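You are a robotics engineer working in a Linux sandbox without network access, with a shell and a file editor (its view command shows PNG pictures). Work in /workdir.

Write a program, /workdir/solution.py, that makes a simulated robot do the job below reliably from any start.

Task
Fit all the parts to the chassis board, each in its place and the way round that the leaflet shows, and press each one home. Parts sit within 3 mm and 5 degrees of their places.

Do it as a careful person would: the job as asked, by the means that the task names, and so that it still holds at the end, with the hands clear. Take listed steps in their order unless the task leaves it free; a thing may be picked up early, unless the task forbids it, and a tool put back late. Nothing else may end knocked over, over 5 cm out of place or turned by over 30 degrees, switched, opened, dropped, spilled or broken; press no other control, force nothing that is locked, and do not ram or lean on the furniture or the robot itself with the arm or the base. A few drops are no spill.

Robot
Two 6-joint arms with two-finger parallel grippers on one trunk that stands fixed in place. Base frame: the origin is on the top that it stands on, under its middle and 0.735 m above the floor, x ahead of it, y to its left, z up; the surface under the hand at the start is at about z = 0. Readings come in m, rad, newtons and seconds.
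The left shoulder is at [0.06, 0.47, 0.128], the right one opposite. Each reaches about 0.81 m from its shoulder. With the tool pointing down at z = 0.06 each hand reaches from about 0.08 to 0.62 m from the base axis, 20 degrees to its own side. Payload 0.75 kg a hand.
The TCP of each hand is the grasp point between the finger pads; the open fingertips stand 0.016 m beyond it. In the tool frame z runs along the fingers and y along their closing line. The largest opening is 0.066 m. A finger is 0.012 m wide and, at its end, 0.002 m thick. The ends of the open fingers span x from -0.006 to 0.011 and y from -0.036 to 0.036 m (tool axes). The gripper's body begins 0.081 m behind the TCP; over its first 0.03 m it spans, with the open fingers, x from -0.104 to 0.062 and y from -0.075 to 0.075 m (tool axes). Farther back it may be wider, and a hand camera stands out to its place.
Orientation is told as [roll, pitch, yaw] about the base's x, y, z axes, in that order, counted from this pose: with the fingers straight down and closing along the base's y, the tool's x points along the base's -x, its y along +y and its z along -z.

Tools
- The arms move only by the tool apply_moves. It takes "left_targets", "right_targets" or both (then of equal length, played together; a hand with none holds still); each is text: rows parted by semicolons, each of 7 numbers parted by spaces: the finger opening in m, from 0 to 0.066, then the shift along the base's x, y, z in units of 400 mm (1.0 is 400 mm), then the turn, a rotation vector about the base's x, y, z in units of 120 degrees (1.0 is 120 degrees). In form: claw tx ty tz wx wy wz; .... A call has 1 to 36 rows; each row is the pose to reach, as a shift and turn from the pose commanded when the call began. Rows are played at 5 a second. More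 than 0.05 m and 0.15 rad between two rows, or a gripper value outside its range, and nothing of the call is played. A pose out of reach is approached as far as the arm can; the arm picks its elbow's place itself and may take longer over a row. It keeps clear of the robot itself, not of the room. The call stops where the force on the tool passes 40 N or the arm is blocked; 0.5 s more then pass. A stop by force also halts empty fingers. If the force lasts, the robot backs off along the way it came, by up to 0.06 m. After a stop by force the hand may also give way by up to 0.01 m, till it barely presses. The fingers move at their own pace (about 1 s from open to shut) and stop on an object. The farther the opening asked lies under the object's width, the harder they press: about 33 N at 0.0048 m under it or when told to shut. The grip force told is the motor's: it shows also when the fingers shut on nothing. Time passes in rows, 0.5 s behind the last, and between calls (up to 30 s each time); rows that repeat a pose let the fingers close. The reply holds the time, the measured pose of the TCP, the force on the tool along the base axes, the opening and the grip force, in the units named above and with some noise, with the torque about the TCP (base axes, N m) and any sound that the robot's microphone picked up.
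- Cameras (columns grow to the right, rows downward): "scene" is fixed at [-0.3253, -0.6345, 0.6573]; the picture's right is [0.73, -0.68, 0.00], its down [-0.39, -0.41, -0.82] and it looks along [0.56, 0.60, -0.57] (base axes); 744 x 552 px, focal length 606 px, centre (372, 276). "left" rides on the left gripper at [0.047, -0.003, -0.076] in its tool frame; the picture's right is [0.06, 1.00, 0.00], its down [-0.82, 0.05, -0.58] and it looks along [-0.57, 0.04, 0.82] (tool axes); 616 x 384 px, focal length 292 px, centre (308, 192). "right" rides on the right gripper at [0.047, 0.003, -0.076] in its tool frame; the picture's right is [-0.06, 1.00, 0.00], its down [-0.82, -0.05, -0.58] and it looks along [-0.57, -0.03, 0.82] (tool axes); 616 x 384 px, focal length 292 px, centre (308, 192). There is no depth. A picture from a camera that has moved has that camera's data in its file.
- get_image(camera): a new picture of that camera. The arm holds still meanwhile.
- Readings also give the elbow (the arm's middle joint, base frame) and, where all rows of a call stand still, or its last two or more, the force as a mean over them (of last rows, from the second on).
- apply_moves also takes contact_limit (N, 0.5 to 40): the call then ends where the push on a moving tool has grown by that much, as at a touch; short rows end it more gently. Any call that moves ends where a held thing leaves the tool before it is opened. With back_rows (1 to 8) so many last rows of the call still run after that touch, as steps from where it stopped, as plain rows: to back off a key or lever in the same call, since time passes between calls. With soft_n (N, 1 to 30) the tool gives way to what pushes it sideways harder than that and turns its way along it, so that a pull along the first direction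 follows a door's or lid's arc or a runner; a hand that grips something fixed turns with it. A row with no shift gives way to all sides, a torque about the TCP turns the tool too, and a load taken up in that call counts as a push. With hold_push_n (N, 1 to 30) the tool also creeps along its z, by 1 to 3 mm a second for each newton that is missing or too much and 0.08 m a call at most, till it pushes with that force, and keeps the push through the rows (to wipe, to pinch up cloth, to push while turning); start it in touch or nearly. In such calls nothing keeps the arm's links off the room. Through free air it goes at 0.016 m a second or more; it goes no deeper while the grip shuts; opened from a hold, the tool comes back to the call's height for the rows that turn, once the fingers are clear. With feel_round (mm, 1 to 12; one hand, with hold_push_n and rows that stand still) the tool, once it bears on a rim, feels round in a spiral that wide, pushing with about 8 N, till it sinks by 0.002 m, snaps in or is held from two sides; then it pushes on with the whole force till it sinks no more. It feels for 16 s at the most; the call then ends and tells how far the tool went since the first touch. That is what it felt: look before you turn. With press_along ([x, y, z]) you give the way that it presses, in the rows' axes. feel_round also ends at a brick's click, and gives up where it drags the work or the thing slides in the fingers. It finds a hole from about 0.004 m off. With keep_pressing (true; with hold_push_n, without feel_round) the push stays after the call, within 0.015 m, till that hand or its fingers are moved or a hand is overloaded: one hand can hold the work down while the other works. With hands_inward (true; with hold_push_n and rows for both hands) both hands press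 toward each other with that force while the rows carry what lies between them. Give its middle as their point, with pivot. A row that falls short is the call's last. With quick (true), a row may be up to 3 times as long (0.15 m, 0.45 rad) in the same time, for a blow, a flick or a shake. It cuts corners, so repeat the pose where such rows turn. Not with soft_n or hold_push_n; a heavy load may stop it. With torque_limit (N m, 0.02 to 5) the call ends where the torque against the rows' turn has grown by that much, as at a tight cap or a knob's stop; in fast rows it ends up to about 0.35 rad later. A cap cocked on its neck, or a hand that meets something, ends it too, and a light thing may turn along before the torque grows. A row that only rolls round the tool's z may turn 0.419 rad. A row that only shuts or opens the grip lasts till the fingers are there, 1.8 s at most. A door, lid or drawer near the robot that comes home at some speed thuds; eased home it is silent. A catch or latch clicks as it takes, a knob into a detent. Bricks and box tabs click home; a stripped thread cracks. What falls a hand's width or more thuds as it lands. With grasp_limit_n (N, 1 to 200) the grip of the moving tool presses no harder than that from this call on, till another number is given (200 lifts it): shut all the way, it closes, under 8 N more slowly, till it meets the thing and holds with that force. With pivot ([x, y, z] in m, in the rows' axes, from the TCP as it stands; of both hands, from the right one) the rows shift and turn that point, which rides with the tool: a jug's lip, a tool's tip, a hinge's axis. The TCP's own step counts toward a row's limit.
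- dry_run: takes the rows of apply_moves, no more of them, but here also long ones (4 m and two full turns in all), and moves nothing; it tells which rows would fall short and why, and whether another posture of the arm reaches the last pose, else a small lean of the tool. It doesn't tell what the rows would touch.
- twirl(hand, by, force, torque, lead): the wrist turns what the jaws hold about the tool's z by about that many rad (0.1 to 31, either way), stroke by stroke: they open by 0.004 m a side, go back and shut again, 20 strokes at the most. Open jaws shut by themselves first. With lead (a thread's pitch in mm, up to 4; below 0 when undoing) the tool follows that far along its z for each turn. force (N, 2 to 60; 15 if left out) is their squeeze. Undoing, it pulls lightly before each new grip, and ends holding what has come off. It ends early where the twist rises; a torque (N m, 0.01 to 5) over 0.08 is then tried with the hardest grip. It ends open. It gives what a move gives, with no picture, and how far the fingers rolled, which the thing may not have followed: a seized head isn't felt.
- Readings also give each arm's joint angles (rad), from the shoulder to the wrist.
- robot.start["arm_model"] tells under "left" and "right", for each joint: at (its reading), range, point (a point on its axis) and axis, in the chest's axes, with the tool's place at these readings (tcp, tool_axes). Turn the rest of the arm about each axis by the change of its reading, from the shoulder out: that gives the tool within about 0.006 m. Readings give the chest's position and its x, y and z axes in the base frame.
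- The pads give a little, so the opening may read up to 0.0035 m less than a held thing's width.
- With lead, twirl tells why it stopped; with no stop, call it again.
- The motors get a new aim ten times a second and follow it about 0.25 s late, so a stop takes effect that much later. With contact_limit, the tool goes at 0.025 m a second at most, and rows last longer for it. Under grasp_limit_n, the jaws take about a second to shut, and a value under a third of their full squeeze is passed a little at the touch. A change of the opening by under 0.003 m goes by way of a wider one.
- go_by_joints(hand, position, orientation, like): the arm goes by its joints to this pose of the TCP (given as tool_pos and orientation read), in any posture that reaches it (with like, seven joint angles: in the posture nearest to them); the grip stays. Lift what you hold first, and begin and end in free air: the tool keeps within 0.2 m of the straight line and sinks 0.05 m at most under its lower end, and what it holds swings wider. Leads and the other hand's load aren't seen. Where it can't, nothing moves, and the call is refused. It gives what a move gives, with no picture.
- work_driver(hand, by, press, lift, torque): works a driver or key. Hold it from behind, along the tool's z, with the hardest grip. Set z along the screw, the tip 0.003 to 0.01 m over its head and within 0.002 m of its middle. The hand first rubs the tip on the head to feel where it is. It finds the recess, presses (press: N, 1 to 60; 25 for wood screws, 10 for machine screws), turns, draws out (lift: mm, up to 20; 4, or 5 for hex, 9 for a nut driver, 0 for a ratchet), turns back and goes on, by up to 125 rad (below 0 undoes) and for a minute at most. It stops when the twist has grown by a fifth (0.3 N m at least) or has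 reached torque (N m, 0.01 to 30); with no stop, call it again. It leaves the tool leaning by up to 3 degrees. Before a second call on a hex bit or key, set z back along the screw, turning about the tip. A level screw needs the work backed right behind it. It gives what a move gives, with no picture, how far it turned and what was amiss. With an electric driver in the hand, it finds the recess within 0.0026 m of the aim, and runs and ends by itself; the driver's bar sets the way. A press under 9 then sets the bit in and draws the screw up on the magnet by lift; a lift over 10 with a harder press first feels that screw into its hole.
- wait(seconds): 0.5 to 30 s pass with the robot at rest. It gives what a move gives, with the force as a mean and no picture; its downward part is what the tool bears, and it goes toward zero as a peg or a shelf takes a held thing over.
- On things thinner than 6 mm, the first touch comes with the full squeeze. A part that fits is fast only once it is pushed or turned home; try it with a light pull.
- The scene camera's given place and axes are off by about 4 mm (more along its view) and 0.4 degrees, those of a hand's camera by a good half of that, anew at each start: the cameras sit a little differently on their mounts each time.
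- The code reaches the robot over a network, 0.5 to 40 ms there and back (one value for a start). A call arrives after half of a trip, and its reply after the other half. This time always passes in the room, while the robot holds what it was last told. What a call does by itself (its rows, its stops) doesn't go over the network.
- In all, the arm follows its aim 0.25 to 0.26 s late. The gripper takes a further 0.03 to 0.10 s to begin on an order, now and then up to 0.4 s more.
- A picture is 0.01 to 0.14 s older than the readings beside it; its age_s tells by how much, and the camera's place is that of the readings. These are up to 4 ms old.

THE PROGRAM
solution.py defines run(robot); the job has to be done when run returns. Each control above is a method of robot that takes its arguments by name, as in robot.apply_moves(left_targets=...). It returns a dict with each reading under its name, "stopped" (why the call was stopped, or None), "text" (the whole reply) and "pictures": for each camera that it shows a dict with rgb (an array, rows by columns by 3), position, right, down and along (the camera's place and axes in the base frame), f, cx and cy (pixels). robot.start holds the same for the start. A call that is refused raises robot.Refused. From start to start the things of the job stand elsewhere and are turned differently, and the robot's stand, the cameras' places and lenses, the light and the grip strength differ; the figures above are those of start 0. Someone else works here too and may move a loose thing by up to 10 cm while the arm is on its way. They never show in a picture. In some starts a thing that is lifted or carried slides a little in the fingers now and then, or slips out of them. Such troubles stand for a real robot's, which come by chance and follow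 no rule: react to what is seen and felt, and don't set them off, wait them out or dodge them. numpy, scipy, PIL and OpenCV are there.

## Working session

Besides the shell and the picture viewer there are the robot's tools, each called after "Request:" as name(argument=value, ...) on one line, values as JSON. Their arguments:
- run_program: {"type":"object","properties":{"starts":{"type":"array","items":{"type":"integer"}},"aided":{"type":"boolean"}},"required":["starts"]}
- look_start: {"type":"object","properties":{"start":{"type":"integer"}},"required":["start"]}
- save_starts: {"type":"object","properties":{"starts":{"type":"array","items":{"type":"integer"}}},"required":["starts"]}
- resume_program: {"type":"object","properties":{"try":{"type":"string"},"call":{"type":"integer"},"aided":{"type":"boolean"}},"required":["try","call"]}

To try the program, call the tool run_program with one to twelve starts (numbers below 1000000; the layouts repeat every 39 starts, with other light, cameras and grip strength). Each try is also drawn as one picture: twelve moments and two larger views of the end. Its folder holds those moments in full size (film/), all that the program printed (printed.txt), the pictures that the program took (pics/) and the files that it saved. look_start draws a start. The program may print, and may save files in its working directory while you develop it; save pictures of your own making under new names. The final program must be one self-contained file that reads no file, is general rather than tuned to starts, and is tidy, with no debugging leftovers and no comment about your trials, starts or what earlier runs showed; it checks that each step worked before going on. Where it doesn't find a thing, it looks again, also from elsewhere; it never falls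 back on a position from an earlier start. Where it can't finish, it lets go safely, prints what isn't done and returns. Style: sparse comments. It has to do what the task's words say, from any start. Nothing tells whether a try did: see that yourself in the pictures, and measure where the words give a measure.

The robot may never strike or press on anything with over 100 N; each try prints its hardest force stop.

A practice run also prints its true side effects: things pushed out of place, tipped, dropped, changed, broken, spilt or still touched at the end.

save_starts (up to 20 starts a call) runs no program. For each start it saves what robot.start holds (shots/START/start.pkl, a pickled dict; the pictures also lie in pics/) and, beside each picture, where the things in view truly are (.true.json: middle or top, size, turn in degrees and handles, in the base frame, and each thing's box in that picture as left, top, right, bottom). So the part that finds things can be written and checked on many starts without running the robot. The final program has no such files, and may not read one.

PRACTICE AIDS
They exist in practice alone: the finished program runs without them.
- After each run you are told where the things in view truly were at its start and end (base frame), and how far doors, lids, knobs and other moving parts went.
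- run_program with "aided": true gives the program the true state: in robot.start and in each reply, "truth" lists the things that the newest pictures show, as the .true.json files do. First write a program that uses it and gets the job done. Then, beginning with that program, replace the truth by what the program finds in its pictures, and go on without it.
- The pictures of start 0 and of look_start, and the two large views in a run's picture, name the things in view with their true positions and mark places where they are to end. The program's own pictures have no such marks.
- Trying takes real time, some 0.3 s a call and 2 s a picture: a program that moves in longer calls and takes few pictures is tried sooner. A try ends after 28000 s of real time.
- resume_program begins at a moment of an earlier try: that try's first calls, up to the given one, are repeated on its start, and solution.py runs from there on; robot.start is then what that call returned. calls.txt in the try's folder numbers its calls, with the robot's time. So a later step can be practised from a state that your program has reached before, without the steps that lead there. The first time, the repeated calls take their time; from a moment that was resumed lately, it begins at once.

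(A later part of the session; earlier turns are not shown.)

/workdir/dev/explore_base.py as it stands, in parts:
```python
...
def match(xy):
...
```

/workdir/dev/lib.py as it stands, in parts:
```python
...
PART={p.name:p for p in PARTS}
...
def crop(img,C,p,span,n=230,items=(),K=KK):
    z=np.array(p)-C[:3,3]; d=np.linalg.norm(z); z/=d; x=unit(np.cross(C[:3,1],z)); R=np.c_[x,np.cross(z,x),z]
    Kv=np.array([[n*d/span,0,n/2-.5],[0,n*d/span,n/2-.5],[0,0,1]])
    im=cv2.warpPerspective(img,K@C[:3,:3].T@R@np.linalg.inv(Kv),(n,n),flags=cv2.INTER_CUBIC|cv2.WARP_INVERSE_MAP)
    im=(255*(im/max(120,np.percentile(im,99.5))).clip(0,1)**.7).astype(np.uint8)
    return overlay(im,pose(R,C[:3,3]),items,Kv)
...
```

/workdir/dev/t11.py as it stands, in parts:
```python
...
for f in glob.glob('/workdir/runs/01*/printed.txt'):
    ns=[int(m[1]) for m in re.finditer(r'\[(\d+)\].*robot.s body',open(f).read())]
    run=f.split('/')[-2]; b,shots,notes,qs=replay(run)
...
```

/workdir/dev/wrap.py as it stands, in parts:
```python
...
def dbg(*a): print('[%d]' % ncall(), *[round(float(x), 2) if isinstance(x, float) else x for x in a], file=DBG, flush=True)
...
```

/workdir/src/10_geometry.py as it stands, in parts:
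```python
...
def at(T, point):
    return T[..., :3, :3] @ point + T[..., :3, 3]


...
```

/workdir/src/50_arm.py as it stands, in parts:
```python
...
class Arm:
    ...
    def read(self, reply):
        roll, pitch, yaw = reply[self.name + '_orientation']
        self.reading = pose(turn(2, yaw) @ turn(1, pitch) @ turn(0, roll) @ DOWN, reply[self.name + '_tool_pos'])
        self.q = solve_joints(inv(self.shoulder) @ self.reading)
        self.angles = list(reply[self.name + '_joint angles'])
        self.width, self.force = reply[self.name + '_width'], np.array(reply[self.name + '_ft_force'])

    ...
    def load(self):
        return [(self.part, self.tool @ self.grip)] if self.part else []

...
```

```bash
cd /workdir; cat > dev/cmp.py <<'E'
import sys,re
# cmp.py RUN [from to] [regex]
out=''; a=sys.argv[2:]; lo,hi=(int(a.pop(0)),int(a.pop(0))) if a and a[0].isdigit() else (0,1e9)
for l in open(f'/workdir/runs/{sys.argv[1]}/dbg.txt'):
    m=re.match(r'\[(\d+)\]',l)
    if not m or not lo<=int(m[1])<=hi or '] settled' in l or (a and not re.search(a[0],l)): continue
    m=re.match(r'\[(\d+)\] (peck|press|rub) ?(.*?) ?\[(.*?)\] (\S+)',l)
    if m:
        v=[float(x) for x in m[4].split()]; out+=' %s(%.1f,%.1f|%.1f|%.0f)'%(m[3],*v[:3],float(m[5]))
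    else: out+='\n'+re.sub(r' +',' ',re.sub(r'(\.\d\d)\d+',r'\1',l.strip())).replace('[ ','[').replace(' ]',']')[:220]
print(out)
E
python3 dev/cmp.py 012_start0 | cut -c1-520
```

```text
[59] ===== green card
[66] LOCATED green card [419.75 256.26 44.75] up [0.02 -0. 1.] share 0.57 lead 1.03
[66] pick left 2.47 pad [-0. 0. 38.85] spare 14.0
[69] pre [-0.07 -0.19 0.43] 0.48 share 0.69 7.77
[71] width 1.2 for 2.0
[82] inspect left [0.3 -1.34 -1.78] [2.05 -0.08 -0.09] share 0.55 lead 1.62 squint [-1.36 0.85] rest [0.41 0.62]
[82] held cost [0.61] seat [1.74] pad [0.53 0.04 36.25] up [0.01 0.03 -1.] pass None
[87] hover slid 1.39 0.89 0.88 seat [-0.08 0.12 -0.57 -2.84 0.09 -1.1] 0.98 3753.51 (-0.1,0.5|6.2|8) (-0.1,0.2|5.4|8) (-0.6,0.5|5.5|7) (0.0,0.3|6.4|6) (-0.8,0.2|5.9|8) (-0.3,-0.0|4.3|6) (-0.4,0.1|4.6|4) (1.9,1.8|8.1|9) (0.7,0.9|7.1|9) (0.8,0.8|7.4|13) (0.4,0.7|7.0|7) (-0.3,0.3|4.9|7) (-0.3,0.7|4.9|8) (0.7,0.5|7.1|5) (2.0,1.5|7.8|11) (0.9,0.6|7.5|9) (1.1,0.5|7.3|12) (0.8,0.6|7.4|12) (0.4,0.1|6.7|12) (1.2,0.8|7.5|10) (1.1,0.6|7.4|9) (0.8,0.6|7.1|12) (-0.6,0.2|5.9|8) (-0.5,0.3|5.5|6) (-0.1,0.7|6.5|10)
[138] SETBACK it would not go home
[148] inspect left [0.15 -0.16 -0.41] [-0.38 -0.35 -0.08] share 0.64 lead 1.92 squint [-2.36 1.08] rest [0.49 0.73]
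[148] held cost [0.61] seat [1.73] pad [0.78 0.32 35.83] up [0.01 0.03 -1.] pass None
[153] hover slid 0.56 0.9 0.91 seat [-0.04 0.42 -0.63 -2.49 0.41 -1.68] 0.99 3709.2 (0.1,0.4|7.1|10) (0.0,0.1|5.7|8) (-0.2,0.3|5.7|8) (0.1,0.5|7.0|13) (0.3,0.2|7.2|10) (-0.2,0.1|5.7|7) (0.7,0.0|7.7|4) (1.1,0.6|8.1|6) (0.2,0.2|7.5|9) (-0.0,0.2|4.6|6)
[175] reply {'heard': 'snap'} (-0.3,0.2|3.7|6)
[178] ===== brown capacitor
[185] LOCATED brown capacitor [208.31 402.11 10.78] up [-0.7 -0.72 0.04] share 0.75 lead 0.15
[185] pick left 4.92 pad [0. 0.5 14.92] spare 14.0
[188] pre [0.4 0.28 -0.5] 0.37 share 0.79 11.78
[189] reply {'left hand out of reach, approached as far as the arm can': "row 4 (row 4: the arm would meet the robot's body; short by 0.00 m and 0.0 rad)"}
[190] SETBACK the arm was stopped
[198] LOCATED brown capacitor [208.71 402.1 10.41] up [-0.69 -0.72 -0.] share 0.77 lead 0.4
[198] pick left 4.84 pad [0. 0.5 14.92] spare 14.0
[203] pre [-0.71 -0.33 0.68] 0.07 share 0.85 11.7
[206] width 18.3 for 19.99
[217] inspect left [-0.36 0.21 -1.83] [152.93 -0.62 -90.37] share 0.47 lead 0.28 squint [-1.34 0.78] rest [0.29 0.21]
[217] held cost [0.64] seat [inf] pad [-0.17 0.42 16.17] up [-0.86 0. 0.52] pass 128
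[217] meeting [0.23 0.08 0.16] [[-0.7 0.27 0.4 -1.28 1.42 1.85]] [[1.37 0.29 0.01 -0.48 0.6 -0.62]]
[222] pre [0.03 -0.44 -0.05] 0.19 share 0.58 9.67
[224] width 18.7 for 20.39
[236] inspect right [-0.29 -0.78 0.73] [46.43 -0.9 -171.16] share 0.65 lead 0.97 squint [-0.69 -0.8] rest [0.43 0.57]
[236] held cost [0.73] seat [inf] pad [0.95 -0.3 20.4] up [0.27 -0.01 -0.96] pass 1164
[236] meeting [0.28 0.04 0.19] [[1.12 0.15 0.09 0.21 0.58 -1.01]] [[-0.71 0.53 0.29 -1.77 1.65 -1.52]]
[244] pre [-0.59 0.89 1.85] 0.85 share 0.71 9.98
[248] width 18.3 for 19.99
[261] inspect left [4.44 -0.11 4.66] [-156.89 -4.16 87.11] share 0.52 lead 0.64 squint [-0.83 0.52] rest [1.02 0.62]
[261] held cost [0.64] seat [2.27] pad [0.07 -0. 14.99] up [-0.47 0.01 -0.88] pass None
[265] hover slid 0.2 0.92 0.91 seat [-0.27 -0.16 -0.05 -1.59 -0.64 -1.83] 0.87 3663.39 (-1.8,-1.7|0.1|3) 6(-1.4,-1.7|0.0|12) 10(-1.5,-1.7|0.0|19) 14(-1.4,-1.7|0.1|21) 18(-1.6,-1.8|0.1|29) 22(-1.6,-1.8|0.1|32)
[274] SETBACK it would not go home
[284] inspect left [-2.53 0.14 -4.62] [-156.73 -8.3 87.26] share 0.56 lead 0.47 squint [0.58 0.26] rest [0.99 0.61]
[284] held cost [0.64] seat [inf] pad [0.01 -0.01 12.98] up [0.5 -0.01 0.87] pass 126
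[284] meeting [0.36 0.1 0.2] [[-0.47 0.57 0.16 -1.63 1.78 -0.35]] [[1.1 0.55 -0.57 -0.01 0.89 1.17]]
[288] pre [1.06 0.78 -1.05] 0.11 share 0.67 9.65
[291] width 18.3 for 20.39
[305] inspect right [0.34 -0.71 -1.03] [-0.95 -1.28 2.46] share 0.67 lead 0.19 squint [-0.89 -0.8] rest [0.61 0.18]
[305] held cost [0.7] seat [1.6] pad [0.29 0.87 8.1] up [0.28 -0. -0.96] pass None
[311] hover slid 1.61 0.84 0.8 seat [0.54 0.25 -0.44 3.78 0.21 0.93] 0.94 3184.49 (-1.6,-1.3|6.7|10) (-2.4,-1.1|6.4|9) (-1.1,-1.3|6.8|7) (0.4,-1.5|6.3|8) (-0.8,-1.4|6.5|8) (-1.4,-1.5|6.6|7) (-1.3,-1.7|6.3|7) (-0.5,1.2|6.5|5) (-0.8,1.9|6.6|7) (-1.1,1.1|6.6|6) (-3.3,3.4|6.3|10) (-2.8,1.2|6.5|9) (-3.3,2.4|6.4|9) (-1.5,1.2|6.4|12) (-3.1,0.0|6.6|7) (-2.0,2.9|6.4|9) (-1.9,-1.4|6.6|9) (1.1,2.2|6.5|8) (-1.1,-1.2|5.8|10) (0.1,2.4|6.6|6) (-0.8,-1.3|6.1|9) (-1.3,-1.3|5.8|9) (-0.2,1.7|6.7|6) (-1.4,-1.2|5.8|11) (-2.0,-1.2|6.4|6
[362] SETBACK it would not go home
[372] inspect right [-0.04 -0.17 0.23] [1.76 -2.44 -3.46] share 0.67 lead 0.07 squint [-0.72 -0.98] rest [0.7 0.16]
[372] held cost [0.7] seat [1.65] pad [0.25 1.05 8.33] up [0.32 0.01 -0.95] pass None
[378] hover slid 1.57 0.87 0.79 seat [0.32 0.21 -0.11 3.64 0.2 0.53] 0.92 3525.39 (-0.8,-1.6|5.6|7) (0.1,1.6|5.9|6) (-0.1,1.0|5.8|6) (0.5,-1.5|6.3|7) (0.2,-1.5|6.0|6) (1.8,5.3|5.8|6) (-1.9,3.6|5.9|8) (-0.1,1.1|6.0|6) (-0.9,-1.9|5.6|7) (-2.6,5.2|5.8|9) (-1.7,-1.8|6.0|7) (1.8,4.9|6.0|8) (-1.3,3.5|5.7|10) (-1.7,2.9|6.0|6) (-0.2,-1.5|5.8|6) (-2.8,3.9|5.8|5) (-1.3,-1.4|6.5|6) (1.6,0.9|6.2|5) (-0.5,-1.6|6.1|6) (-0.1,2.6|6.0|4) (-0.7,-1.5|6.8|6) (-1.2,2.5|6.0|5) (-1.1,-1.5|6.2|7) (-1.6,3.9|5.7|7) (-0.9,1.9|6.2|6)
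[429] SETBACK it would not go home
[439] inspect right [-1.06 -0.13 1.64] [2.01 -2.29 -2.54] share 0.61 lead 0.86 squint [1.66 -0.47] rest [1.7 0.98]
[439] held cost [0.69] seat [1.49] pad [-0.19 1.2 10.26] up [0.36 0.03 -0.93] pass None
[445] hover slid 2.56 0.86 0.89 seat [0.14 0.33 0.06 3.37 0.69 0.13] 0.92 3633.99 (-0.6,2.1|3.8|5) (0.2,1.3|3.8|4) (-0.9,-2.2|3.9|10) (0.5,0.7|4.0|3) (0.0,-1.9|5.3|9) (0.9,-1.4|4.2|5) (-1.2,-2.0|5.0|10) (0.6,2.4|3.6|4) (0.2,0.6|4.0|4) (-0.2,1.0|3.7|4) (0.6,0.3|4.0|4) (-0.1,0.9|3.9|4) (-1.1,-2.0|5.5|8) (-0.1,3.2|4.1|4) (1.7,0.5|3.9|3) (0.2,-2.0|4.0|9) (1.1,1.6|3.8|4) (-0.2,0.7|3.8|5) (-0.5,-2.2|4.0|9) (-0.1,-1.9|5.2|5) (0.8,2.2|3.9|4) (-0.9,2.0|3.9|6) (-0.3,-2.1|4.8|10) (0.6,2.4|3.9|5) (1.4,-1.4|3.9|4)
[496] SETBACK it would not go home
[502] ===== long chip
[507] reply {'right hand out of reach, approached as far as the arm can': "row 35 (row 35: the arm would meet the robot's body; short by 0.00 m and 0.12 rad)"}
[510] reply {'right hand out of reach, approached as far as the arm can': "row 3 (row 3: the arm would meet the robot's body; short by 0.00 m and 0.07 rad)"}
[513] reply {'right hand out of reach, approached as far as the arm can': "row 2 (row 2: the arm would meet the robot's body; short by 0.00 m and 0.05 rad)"}
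[517] LOCATED long chip [207.64 -453.71 10.12] up [0.04 -0. 1.] share 0.52 lead 0.03
[517] pick right 3.8 pad [2.23 0. 3.97] spare 14.0
[520] pre [-0.12 0.01 0.07] 0.78 share 0.89 8.75
[526] width 14.0 for 14.0
[538] inspect right [-1.41 -0.31 0.35] [90.15 -4.74 -155.57] share 0.48 lead 0.1 squint [1.94 -0.63] rest [0.4 0.36]
[538] held cost [0.32] seat [3.07] pad [-0.08 -0.69 5.67] up [0.5 -0.05 -0.86] pass None
[543] hover slid 1.14 0.96 0.86 seat [-0.16 0.31 -0.15 -0.23 -1.34 0.36] 0.83 3464.45 (-0.9,-1.0|4.4|6) (1.4,1.2|5.0|10) (-1.0,-1.0|3.8|10) (-0.7,-0.8|3.9|7) (2.2,0.2|5.0|9) (-0.6,-0.7|4.3|9) (-0.5,2.0|4.5|10) (-1.4,-0.8|2.5|8)
[560] reply {'heard': 'snap'} 6(-1.2,-0.6|1.0|14)
```

```bash
cd /workdir; cat > dev/iv.py <<'E'
# iv.py RUN:n[,n] ... : inspection crops
exec(open('/workdir/dev/lib.py').read())
rows=[]
for a in sys.argv[1:]:
    run,ns=a.split(':'); ns=[int(x) for x in ns.split(',')]
    L=pickle.load(open(f'/workdir/runs/{run}/log.pkl','rb')); n=-1; imgs=[]
    for e in L:
        if e[0]!='note':
            n+=1
            if e[0]=='get_image': imgs.append(list(e[2]['pictures'].values())[0]['rgb'])
        elif e[1]=='inspect' and n in ns:
            d=e[2]; part=PART[d['part']]; k=len(d['cams'])
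            rows.append(np.hstack([crop(cv2.imdecode(i,1),c,at(d['T'],part.centre),part.radius*2.8,300,[(part,d['T'])]) for i,c in zip(imgs[-k:],d['cams'])]))
cv2.imwrite('/workdir/tmp/m.png',np.vstack(rows)[...,::-1])
E
python3 dev/iv.py 012_start0:82,261,305,439,538
```

```text
(no output)
```

View /workdir/tmp/m.png

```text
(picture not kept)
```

```bash
cd /workdir; for s in 35 21 8; do python3 dev/cmp.py 012_start$s 'inspect|peck|press|snap|=====|width' | cut -c1-330 | head -22; done
```

```text
[60] ===== flyback transformer
[74] width 31.2 for 32.0
[87] inspect left [-1.46 0.38 1.83] [0.3 0.81 0.23] share 0.4 lead 1.45 squint [0.69 -1.09] rest [0.38 0.36]
[94] width 39.6 for 39.39
[106] inspect right [0.53 -1.55 0.14] [0.28 0.62 -0.51] share 0.39 lead 1.5 squint [-0.12 -0.44] rest [0.74 0.14] (-2.5,-1.4|6.5|6) (-1.5,0.4|7.8|5) (-1.0,2.2|7.7|5) (-1.6,0.7|7.6|5) (-1.2,2.8|7.9|8) (0.4,1.6|7.8|9) (-0.1,0.8|7.9|6) (-0.5,0.3|7.6|8) (-0.2,1.8|7.6|11) (-0.3,1.9|7.6|9) (-1.9,-0.8|7.6|8) (-1.7,0.8|7.8|5) (-2.6,0.0|
[171] inspect right [0.22 -0.02 0.09] [0.03 -3.75 0.03] share 0.41 lead 1.57 squint [-0.09 -1.07] rest [1.02 0.5] (-3.2,1.3|7.9|1) (-1.8,0.9|8.0|4) (-0.9,1.3|8.0|3) (-1.6,1.1|7.9|2) (-3.0,2.3|7.9|4) (-2.5,0.9|7.9|2) (-2.1,1.2|7.8|7) (-1.7,1.0|7.9|4) (-1.1,0.8|7.9|6) (-2.8,0.5|8.1|3) (-2.0,1.7|7.9|6) (-2.6,-0.4|5.5|5) (-2.6,-0.4|
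[238] inspect right [-0.22 0.11 0.61] [-0.81 0.35 0.39] share 0.41 lead 1.95 squint [0.28 -1.24] rest [0.98 0.54] (-1.9,0.3|7.4|4) (-0.9,1.3|7.5|4) (-2.2,-0.4|7.1|5) (-0.9,2.8|7.6|5) (-1.5,3.1|7.4|7) (-0.8,1.4|7.5|3) (-1.8,1.9|7.6|7) (0.3,0.2|7.7|6) (0.6,2.1|7.4|6) (-0.7,1.8|7.4|9) (1.7,1.7|7.5|5) (-0.1,1.0|7.6|6) (-0.6,0.6|7.5|
[305] inspect right [0.18 -0.1 -0.48] [0.21 -1.52 -0.21] share 0.42 lead 1.83 squint [0.17 -1.41] rest [1.04 0.47] (-1.2,-0.4|7.7|5) (-0.9,0.2|7.7|6) (-2.1,2.2|8.0|7) (-1.3,2.7|7.6|6) (0.1,1.3|7.5|4) (-1.8,1.3|7.9|5) (-1.1,1.2|7.8|4) (-2.2,1.5|7.8|6) (-1.8,1.5|7.8|7) (-0.8,0.2|7.8|5) (-1.1,0.9|7.9|5) (-1.2,1.2|7.7|4) (-1.6,0.6|7
[372] inspect right [-0.01 -0.01 -0.01] [-0.33 0.03 0.3] share 0.41 lead 1.94 squint [0.08 -1.52] rest [1.25 0.6] (-1.7,-1.2|8.0|7) (-1.1,1.2|8.3|4) (-2.4,-0.8|7.7|6) (-2.0,-0.7|7.6|7) (-2.0,-0.7|7.7|8) (-2.2,-0.9|7.8|5) (-2.0,-0.6|8.2|6) (0.3,3.2|8.1|6) (-2.8,0.8|6.5|6) (-2.6,0.7|6.4|0) (-2.3,-0.0|6.8|4) (-2.2,-0.0|6.8|2) (-0.4
[439] inspect right [0.08 0.05 0.31] [-0.38 -3.78 0.47] share 0.42 lead 2.39 squint [0.09 -1.64] rest [1.03 0.5] (-2.0,-1.1|7.8|7) (-1.5,-1.2|8.0|3) (-2.2,2.0|8.0|3) (-0.8,1.6|7.7|3) (-1.6,1.1|7.7|3) (-0.9,1.6|7.4|4) (-0.3,1.7|7.7|4) (-0.1,1.1|7.7|5) (0.3,1.2|7.7|5) (-2.1,1.6|7.6|4) (-1.5,2.2|7.7|6) (-1.5,1.6|7.9|3) (-0.8,1.7|7.
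[506] inspect right [-0.01 -0.08 0.03] [0.02 -1.53 0.37] share 0.43 lead 2.78 squint [-0.02 -1.77] rest [1.04 0.45] (-2.4,-0.7|7.1|4) (-0.4,2.9|7.6|6) (-2.0,1.2|7.6|4) (-0.6,1.3|7.7|3) (1.1,0.9|7.6|6) (-0.1,1.7|7.6|5) (-0.5,1.4|7.7|4) (0.2,1.0|7.8|6) (-0.7,2.9|7.7|5) (-1.2,2.1|7.4|8) (-1.0,1.9|7.4|5) (-0.4,2.0|7.8|5) (-0.9,1.5|7
[569] ===== silver heat sink
[582] width 26.8 for 28.0
[593] inspect right [-0.11 -1.2 0.29] [-0.64 0.12 -0.75] share 0.63 lead 1.52 squint [1.86 -1.37] rest [0.59 0.26] (-0.7,1.1|3.7|9) (-0.6,1.7|4.3|8) (0.9,0.8|4.8|10) (-2.0,1.5|4.9|1) (-0.6,1.1|3.7|7) (-0.6,1.3|3.8|7) (0.5,1.0|4.2|8) (-0.5,1.6|4.3|5) (-0.2,1.2|4.5|5) (-0.3,0.8|4.0|6) (-0.6,0.1|4.0|9) (-0.5,0.3|3.7|7) (-0.8,0.1|5.
[631] reply {'heard': 'snap'} 6(-0.6,0.2|-0.4|11)
[634] ===== gold heat sink
[651] width 26.8 for 28.0
[663] inspect left [-0.11 0.82 -1.16] [-1.72 0.43 -0.21] share 0.55 lead 0.27 squint [1.04 -1.7] rest [0.35 0.37]
[671] width 16.0 for 17.2
[684] inspect right [-0.19 0.06 1.31] [1.21 -0.14 0.95] share 0.65 lead 0.61 squint [1.99 -1.41] rest [0.35 0.09] (0.7,-1.1|5.3|10) (-1.0,0.7|4.4|9) (-0.2,0.7|5.4|8) (0.1,0.7|5.3|10) (1.0,-1.5|5.0|9) (0.9,-0.7|5.2|10) (1.5,-1.6|5.4|12) (1.4,-0.9|5.0|12) (-0.1,-0.7|5.3|13) (0.7,-0.3|5.3|13) (0.9,-0.9|5.4|12) (1.2,-0.1|5.1|13) (0.
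[749] inspect right [0.06 0.12 -0.29] [-1.1 -0.19 0.2] share 0.67 lead 0.56 squint [2. -1.48] rest [0.24 0.2] (-0.9,0.1|4.8|10) (1.2,0.1|5.6|11) (-1.3,0.1|3.4|10) (-0.2,0.1|5.5|11) (-1.8,0.3|5.2|9) (-1.1,0.2|4.6|8) (-1.0,0.0|4.4|9) (1.0,-0.2|5.7|10) (1.5,-0.2|5.5|9) (-1.4,0.1|3.7|10) (0.9,0.1|5.5|13) (1.2,-0.3|5.3|12) (1.7,-0.1|

[70] ===== silver heat sink
[84] width 26.9 for 28.0
[95] inspect right [-0.84 1.55 -0.14] [-0.84 -0.26 0.24] share 0.62 lead 0.72 squint [0.38 0.06] rest [0.43 0.02]
[101] width 16.0 for 17.2
[114] inspect left [-1.27 5.64 -0.63] [46.8 -0.06 173.01] share 0.45 lead 1.09 squint [-0.73 0.18] rest [0.79 0.31]
[122] width 27.0 for 28.0
[135] inspect right [6.01 1.17 2.14] [-128.73 -0.26 125.68] share 0.55 lead 0.35 squint [0.42 -0.03] rest [0.48 0.44]
[145] width 16.0 for 17.2
[158] inspect left [-0.27 -1.2 -7.19] [-0.16 -178.29 -1.19] share 0.49 lead 0.34 squint [-0.91 0.6] rest [0.67 0.28]
[165] width 26.9 for 28.0
[178] inspect right [1.71 1.5 -7.] [-178.61 -0.21 2.41] share 0.64 lead 1.13 squint [0.65 0.23] rest [0.44 0.3]
[186] width 16.0 for 17.2
[200] inspect left [0.87 -1.09 -0.92] [-0.38 0.85 0.06] share 0.54 lead 0.72 squint [-0.34 0.5] rest [0.87 0.65] (2.1,-0.6|5.8|8) (2.2,-0.5|5.7|10) (1.9,-0.6|5.8|8) (1.5,0.3|5.6|4) (0.5,-0.9|4.6|6) (0.0,-0.8|5.0|4) (2.6,-0.6|5.7|9) (1.3,1.8|5.5|8) (0.6,-0.8|4.2|6) (1.5,-0.8|5.6|8) (2.7,-0.3|5.6|7) (2.0,-0.7|5.5|6) (1.0,2.2|5.8|8
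[265] inspect left [-0.35 0.1 0.3] [0.47 0.87 -0.73] share 0.59 lead 0.64 squint [0.09 0.16] rest [0.18 0.1] (0.8,-1.0|6.1|2) (0.6,-1.3|5.0|5) (1.2,1.8|5.5|6) (1.4,-1.2|5.4|5) (1.6,-1.0|5.5|6) (1.4,-1.0|5.1|5) (1.4,-1.1|5.3|4) (1.6,-1.0|4.8|11) (1.5,1.3|5.4|5) (2.4,0.9|5.3|8) (2.1,1.6|5.3|10) (2.6,-0.9|5.2|6) (2.3,-0.8|5.4|11) (
[315] reply {'heard': 'snap'} 6(1.1,-1.2|0.1|9)
[318] ===== gold heat sink
[330] width 38.9 for 40.0
[342] inspect left [-1.27 -6.05 -1.12] [0.34 -0.02 -0.54] share 0.53 lead 1.24 squint [0.07 -0.07] rest [0.39 0.21]
[350] width 26.9 for 28.0
[363] inspect right [0.37 2.23 -0.24] [-0.73 0.01 0.83] share 0.6 lead 1.49 squint [0.28 0.35] rest [0.18 0.47] (-0.5,1.0|3.9|6) (1.1,0.5|5.0|9) (-1.4,0.5|5.1|9) (-0.8,2.1|5.0|7) (-1.3,1.4|4.9|6) (-0.6,1.5|4.2|5) (-0.8,-0.6|4.9|7) (-0.7,1.5|4.4|7) (-0.5,1.6|3.8|7) (-0.2,0.2|4.5|5) (-0.6,0.2|4.5|7) (-1.0,0.4|5.0|8) (-0.1,0.2|4.5|
[428] inspect right [0.17 0.13 -0.26] [0.54 -2.72 -0.26] share 0.56 lead 1.33 squint [-0.29 0.26] rest [0.44 0.75] (-0.2,0.4|4.7|7) (0.0,0.5|4.6|7) (-0.4,0.5|4.5|5) (-0.3,0.5|4.7|6) (0.8,0.5|4.3|6) (-1.1,0.3|4.9|5) (-0.0,0.1|4.6|5) (0.5,0.3|4.5|5) (-1.7,0.4|4.9|8) (-0.9,0.3|4.3|8) (-0.6,0.2|4.1|6) (-0.3,-0.2|4.6|6) (0.6,-0.4|4.5

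[70] ===== red card
[88] width 4.7 for 4.98
[100] inspect left [-0.52 0.99 -0.7] [1.33 0.05 -1.46] share 0.45 lead 0.75 squint [0.96 0.5] rest [0.54 0.32] (0.7,-0.1|5.2|6) (0.5,-0.1|4.9|5) (0.7,-0.1|5.2|7) (0.6,-0.2|5.1|6) (1.5,-0.1|5.8|7) (1.7,-0.1|5.8|8) (1.5,-0.1|5.7|11) (1.5,0.1|5.7|6) (1.5,0.3|6.0|7) (1.6,0.1|5.7|8) (0.8,0.0|5.1|6) (1.2,-0.1|5.4|6) (1.1,0.0|5.5|7) (1
[166] inspect left [0.12 0.02 0.04] [-0.19 0.52 -0.] share 0.48 lead 0.82 squint [1.58 0.89] rest [0.59 0.34] (0.9,-0.2|5.1|6) (1.6,-0.2|5.4|7) (1.6,-0.1|5.6|6) (1.0,0.0|5.1|7) (1.2,-0.0|5.4|7) (1.4,-0.1|5.4|7) (1.2,0.1|5.4|5) (1.3,0.2|5.2|5) (1.7,0.2|5.8|6) (1.4,0.1|5.7|7) (1.5,-0.1|5.2|7) (0.4,-0.0|5.2|5) (1.5,-0.2|5.4|7) (1.1
[232] inspect left [-0.12 -0.01 -0.1] [0.02 0.43 -0.03] share 0.5 lead 0.87 squint [1.76 0.48] rest [0.35 0.26] (1.1,-0.1|5.4|6) (1.2,-0.1|5.4|6) (0.6,0.0|4.3|8) (0.5,0.2|5.4|4) (1.2,0.1|5.4|6) (1.1,0.1|5.2|6) (1.0,0.2|4.9|6) (0.6,0.3|5.1|6) (1.3,0.1|5.1|7) (1.0,0.2|4.9|7) (1.4,0.2|5.5|8) (1.7,0.2|5.5|6) (1.7,0.2|5.4|6) (0.6,0.2
[298] inspect left [-0.01 0.21 0.34] [-0.36 1.61 -0.35] share 0.51 lead 0.73 squint [1.88 0.61] rest [0.58 0.28] (1.0,0.1|5.2|6) (2.1,0.2|5.3|9) (1.7,0.3|5.2|9) (0.8,0.2|4.3|7) (2.0,0.2|5.5|7) (1.3,0.3|4.9|7) (1.3,0.3|4.7|6) (1.8,0.6|5.4|7) (1.4,3.2|6.2|8) (0.4,0.5|5.0|4) (1.5,0.2|4.9|6) (1.8,0.3|5.6|5) (0.3,0.5|4.8|6) (1.6,0.5|
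[364] inspect left [-0.12 -0.23 -0.33] [0.58 0.24 0.31] share 0.49 lead 0.95 squint [2.25 0.47] rest [0.37 0.93] (1.6,-0.3|5.6|7) (1.6,0.4|5.5|7) (0.3,0.1|5.1|6) (1.5,-0.0|5.2|7) (1.0,-0.1|5.1|6) (1.0,-0.1|5.1|6) (1.4,-0.1|5.1|7) (0.9,0.0|4.9|5) (0.8,-0.1|5.3|6) (0.9,-0.0|5.0|6) (0.9,-0.2|4.8|7) (0.1,0.2|5.0|6) (0.2,0.1|5.1|5) (
[430] inspect left [-0.05 0.05 0.27] [-0.24 0.68 0.12] share 0.5 lead 0.86 squint [2.44 0.18] rest [0.43 0.44] (1.6,0.1|5.3|5) (2.0,0.1|5.6|5) (1.4,0.1|5.3|6) (1.1,-0.2|5.5|6) (1.8,0.1|5.5|4) (1.7,0.1|5.5|5) (1.7,0.1|5.5|6) (1.2,0.1|5.7|5) (1.8,0.1|5.4|6) (1.7,0.1|5.4|7) (1.2,0.1|5.3|6) (1.6,0.1|5.2|6) (1.2,0.1|5.5|5) (2.2,0.3|5
[496] inspect left [0.24 -0.01 -0.11] [0.03 0.24 0.08] share 0.52 lead 0.94 squint [2.41 0.28] rest [0.4 0.33] (1.0,0.4|5.6|5) (1.2,0.2|5.5|6) (0.9,0.3|5.1|6) (1.0,0.1|5.2|6) (0.4,0.3|5.0|6) (1.1,0.5|5.5|6) (0.9,0.3|5.5|6) (0.9,0.3|5.5|7) (0.7,0.3|5.5|6) (0.7,0.2|5.1|6) (1.4,0.5|5.6|7) (1.1,0.3|5.2|7) (0.7,0.1|5.6|6) (1.2,0.3|5.
[562] inspect left [-0.1 0.18 -0.23] [0.02 0.52 -0.67] share 0.47 lead 0.92 squint [2.42 0.4] rest [0.91 0.22] (0.8,0.1|5.0|6) (1.2,-0.2|5.3|5) (1.6,0.1|5.0|8) (1.6,0.2|5.3|6) (1.5,0.2|5.0|8) (1.5,0.4|5.3|6) (1.3,0.2|5.1|6) (1.9,0.1|5.6|6) (1.1,0.2|5.0|7) (0.8,0.1|5.0|5) (0.4,-0.2|5.0|6) (1.7,0.2|5.2|8) (2.0,0.0|5.3|7) (0.8,0.2|
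[623] ===== blue capacitor
[636] width 23.1 for 24.39
[647] inspect right [1.19 -1.06 0.98] [-8.45 -0.98 8.72] share 0.59 lead 0.9 squint [-1.16 0.62] rest [1.1 0.49]
[655] width 42.4 for 38.1
[668] inspect right [-0.1 -0.06 -0.06] [0.89 -0.29 -0.54] share 0.65 lead 1.32 squint [-1.41 1.24] rest [1.34 0.97]
[676] width 42.4 for 38.1
[689] inspect right [-0.14 0.07 0.09] [-0.1 0.03 -0.11] share 0.64 lead 1.25 squint [-1.62 1.29] rest [1.29 0.53]
[698] width 42.4 for 38.1
[711] inspect right [-0.1 -0.14 -0.02] [-0.01 -0.11 0.67] share 0.65 lead 1.3 squint [-1.53 1.39] rest [1.21 0.4]
[722] width 42.4 for 38.1
[735] inspect right [-0.04 -0.03 -0.01] [0.27 0.06 -0.21] share 0.65 lead 1.44 squint [-1.83 1.13] rest [1.24 0.78]
```

```bash
cd /workdir
python3 dev/iv.py 012_start35:87,106 012_start21:114,158 012_start8:668
```

```text
(no output)
```

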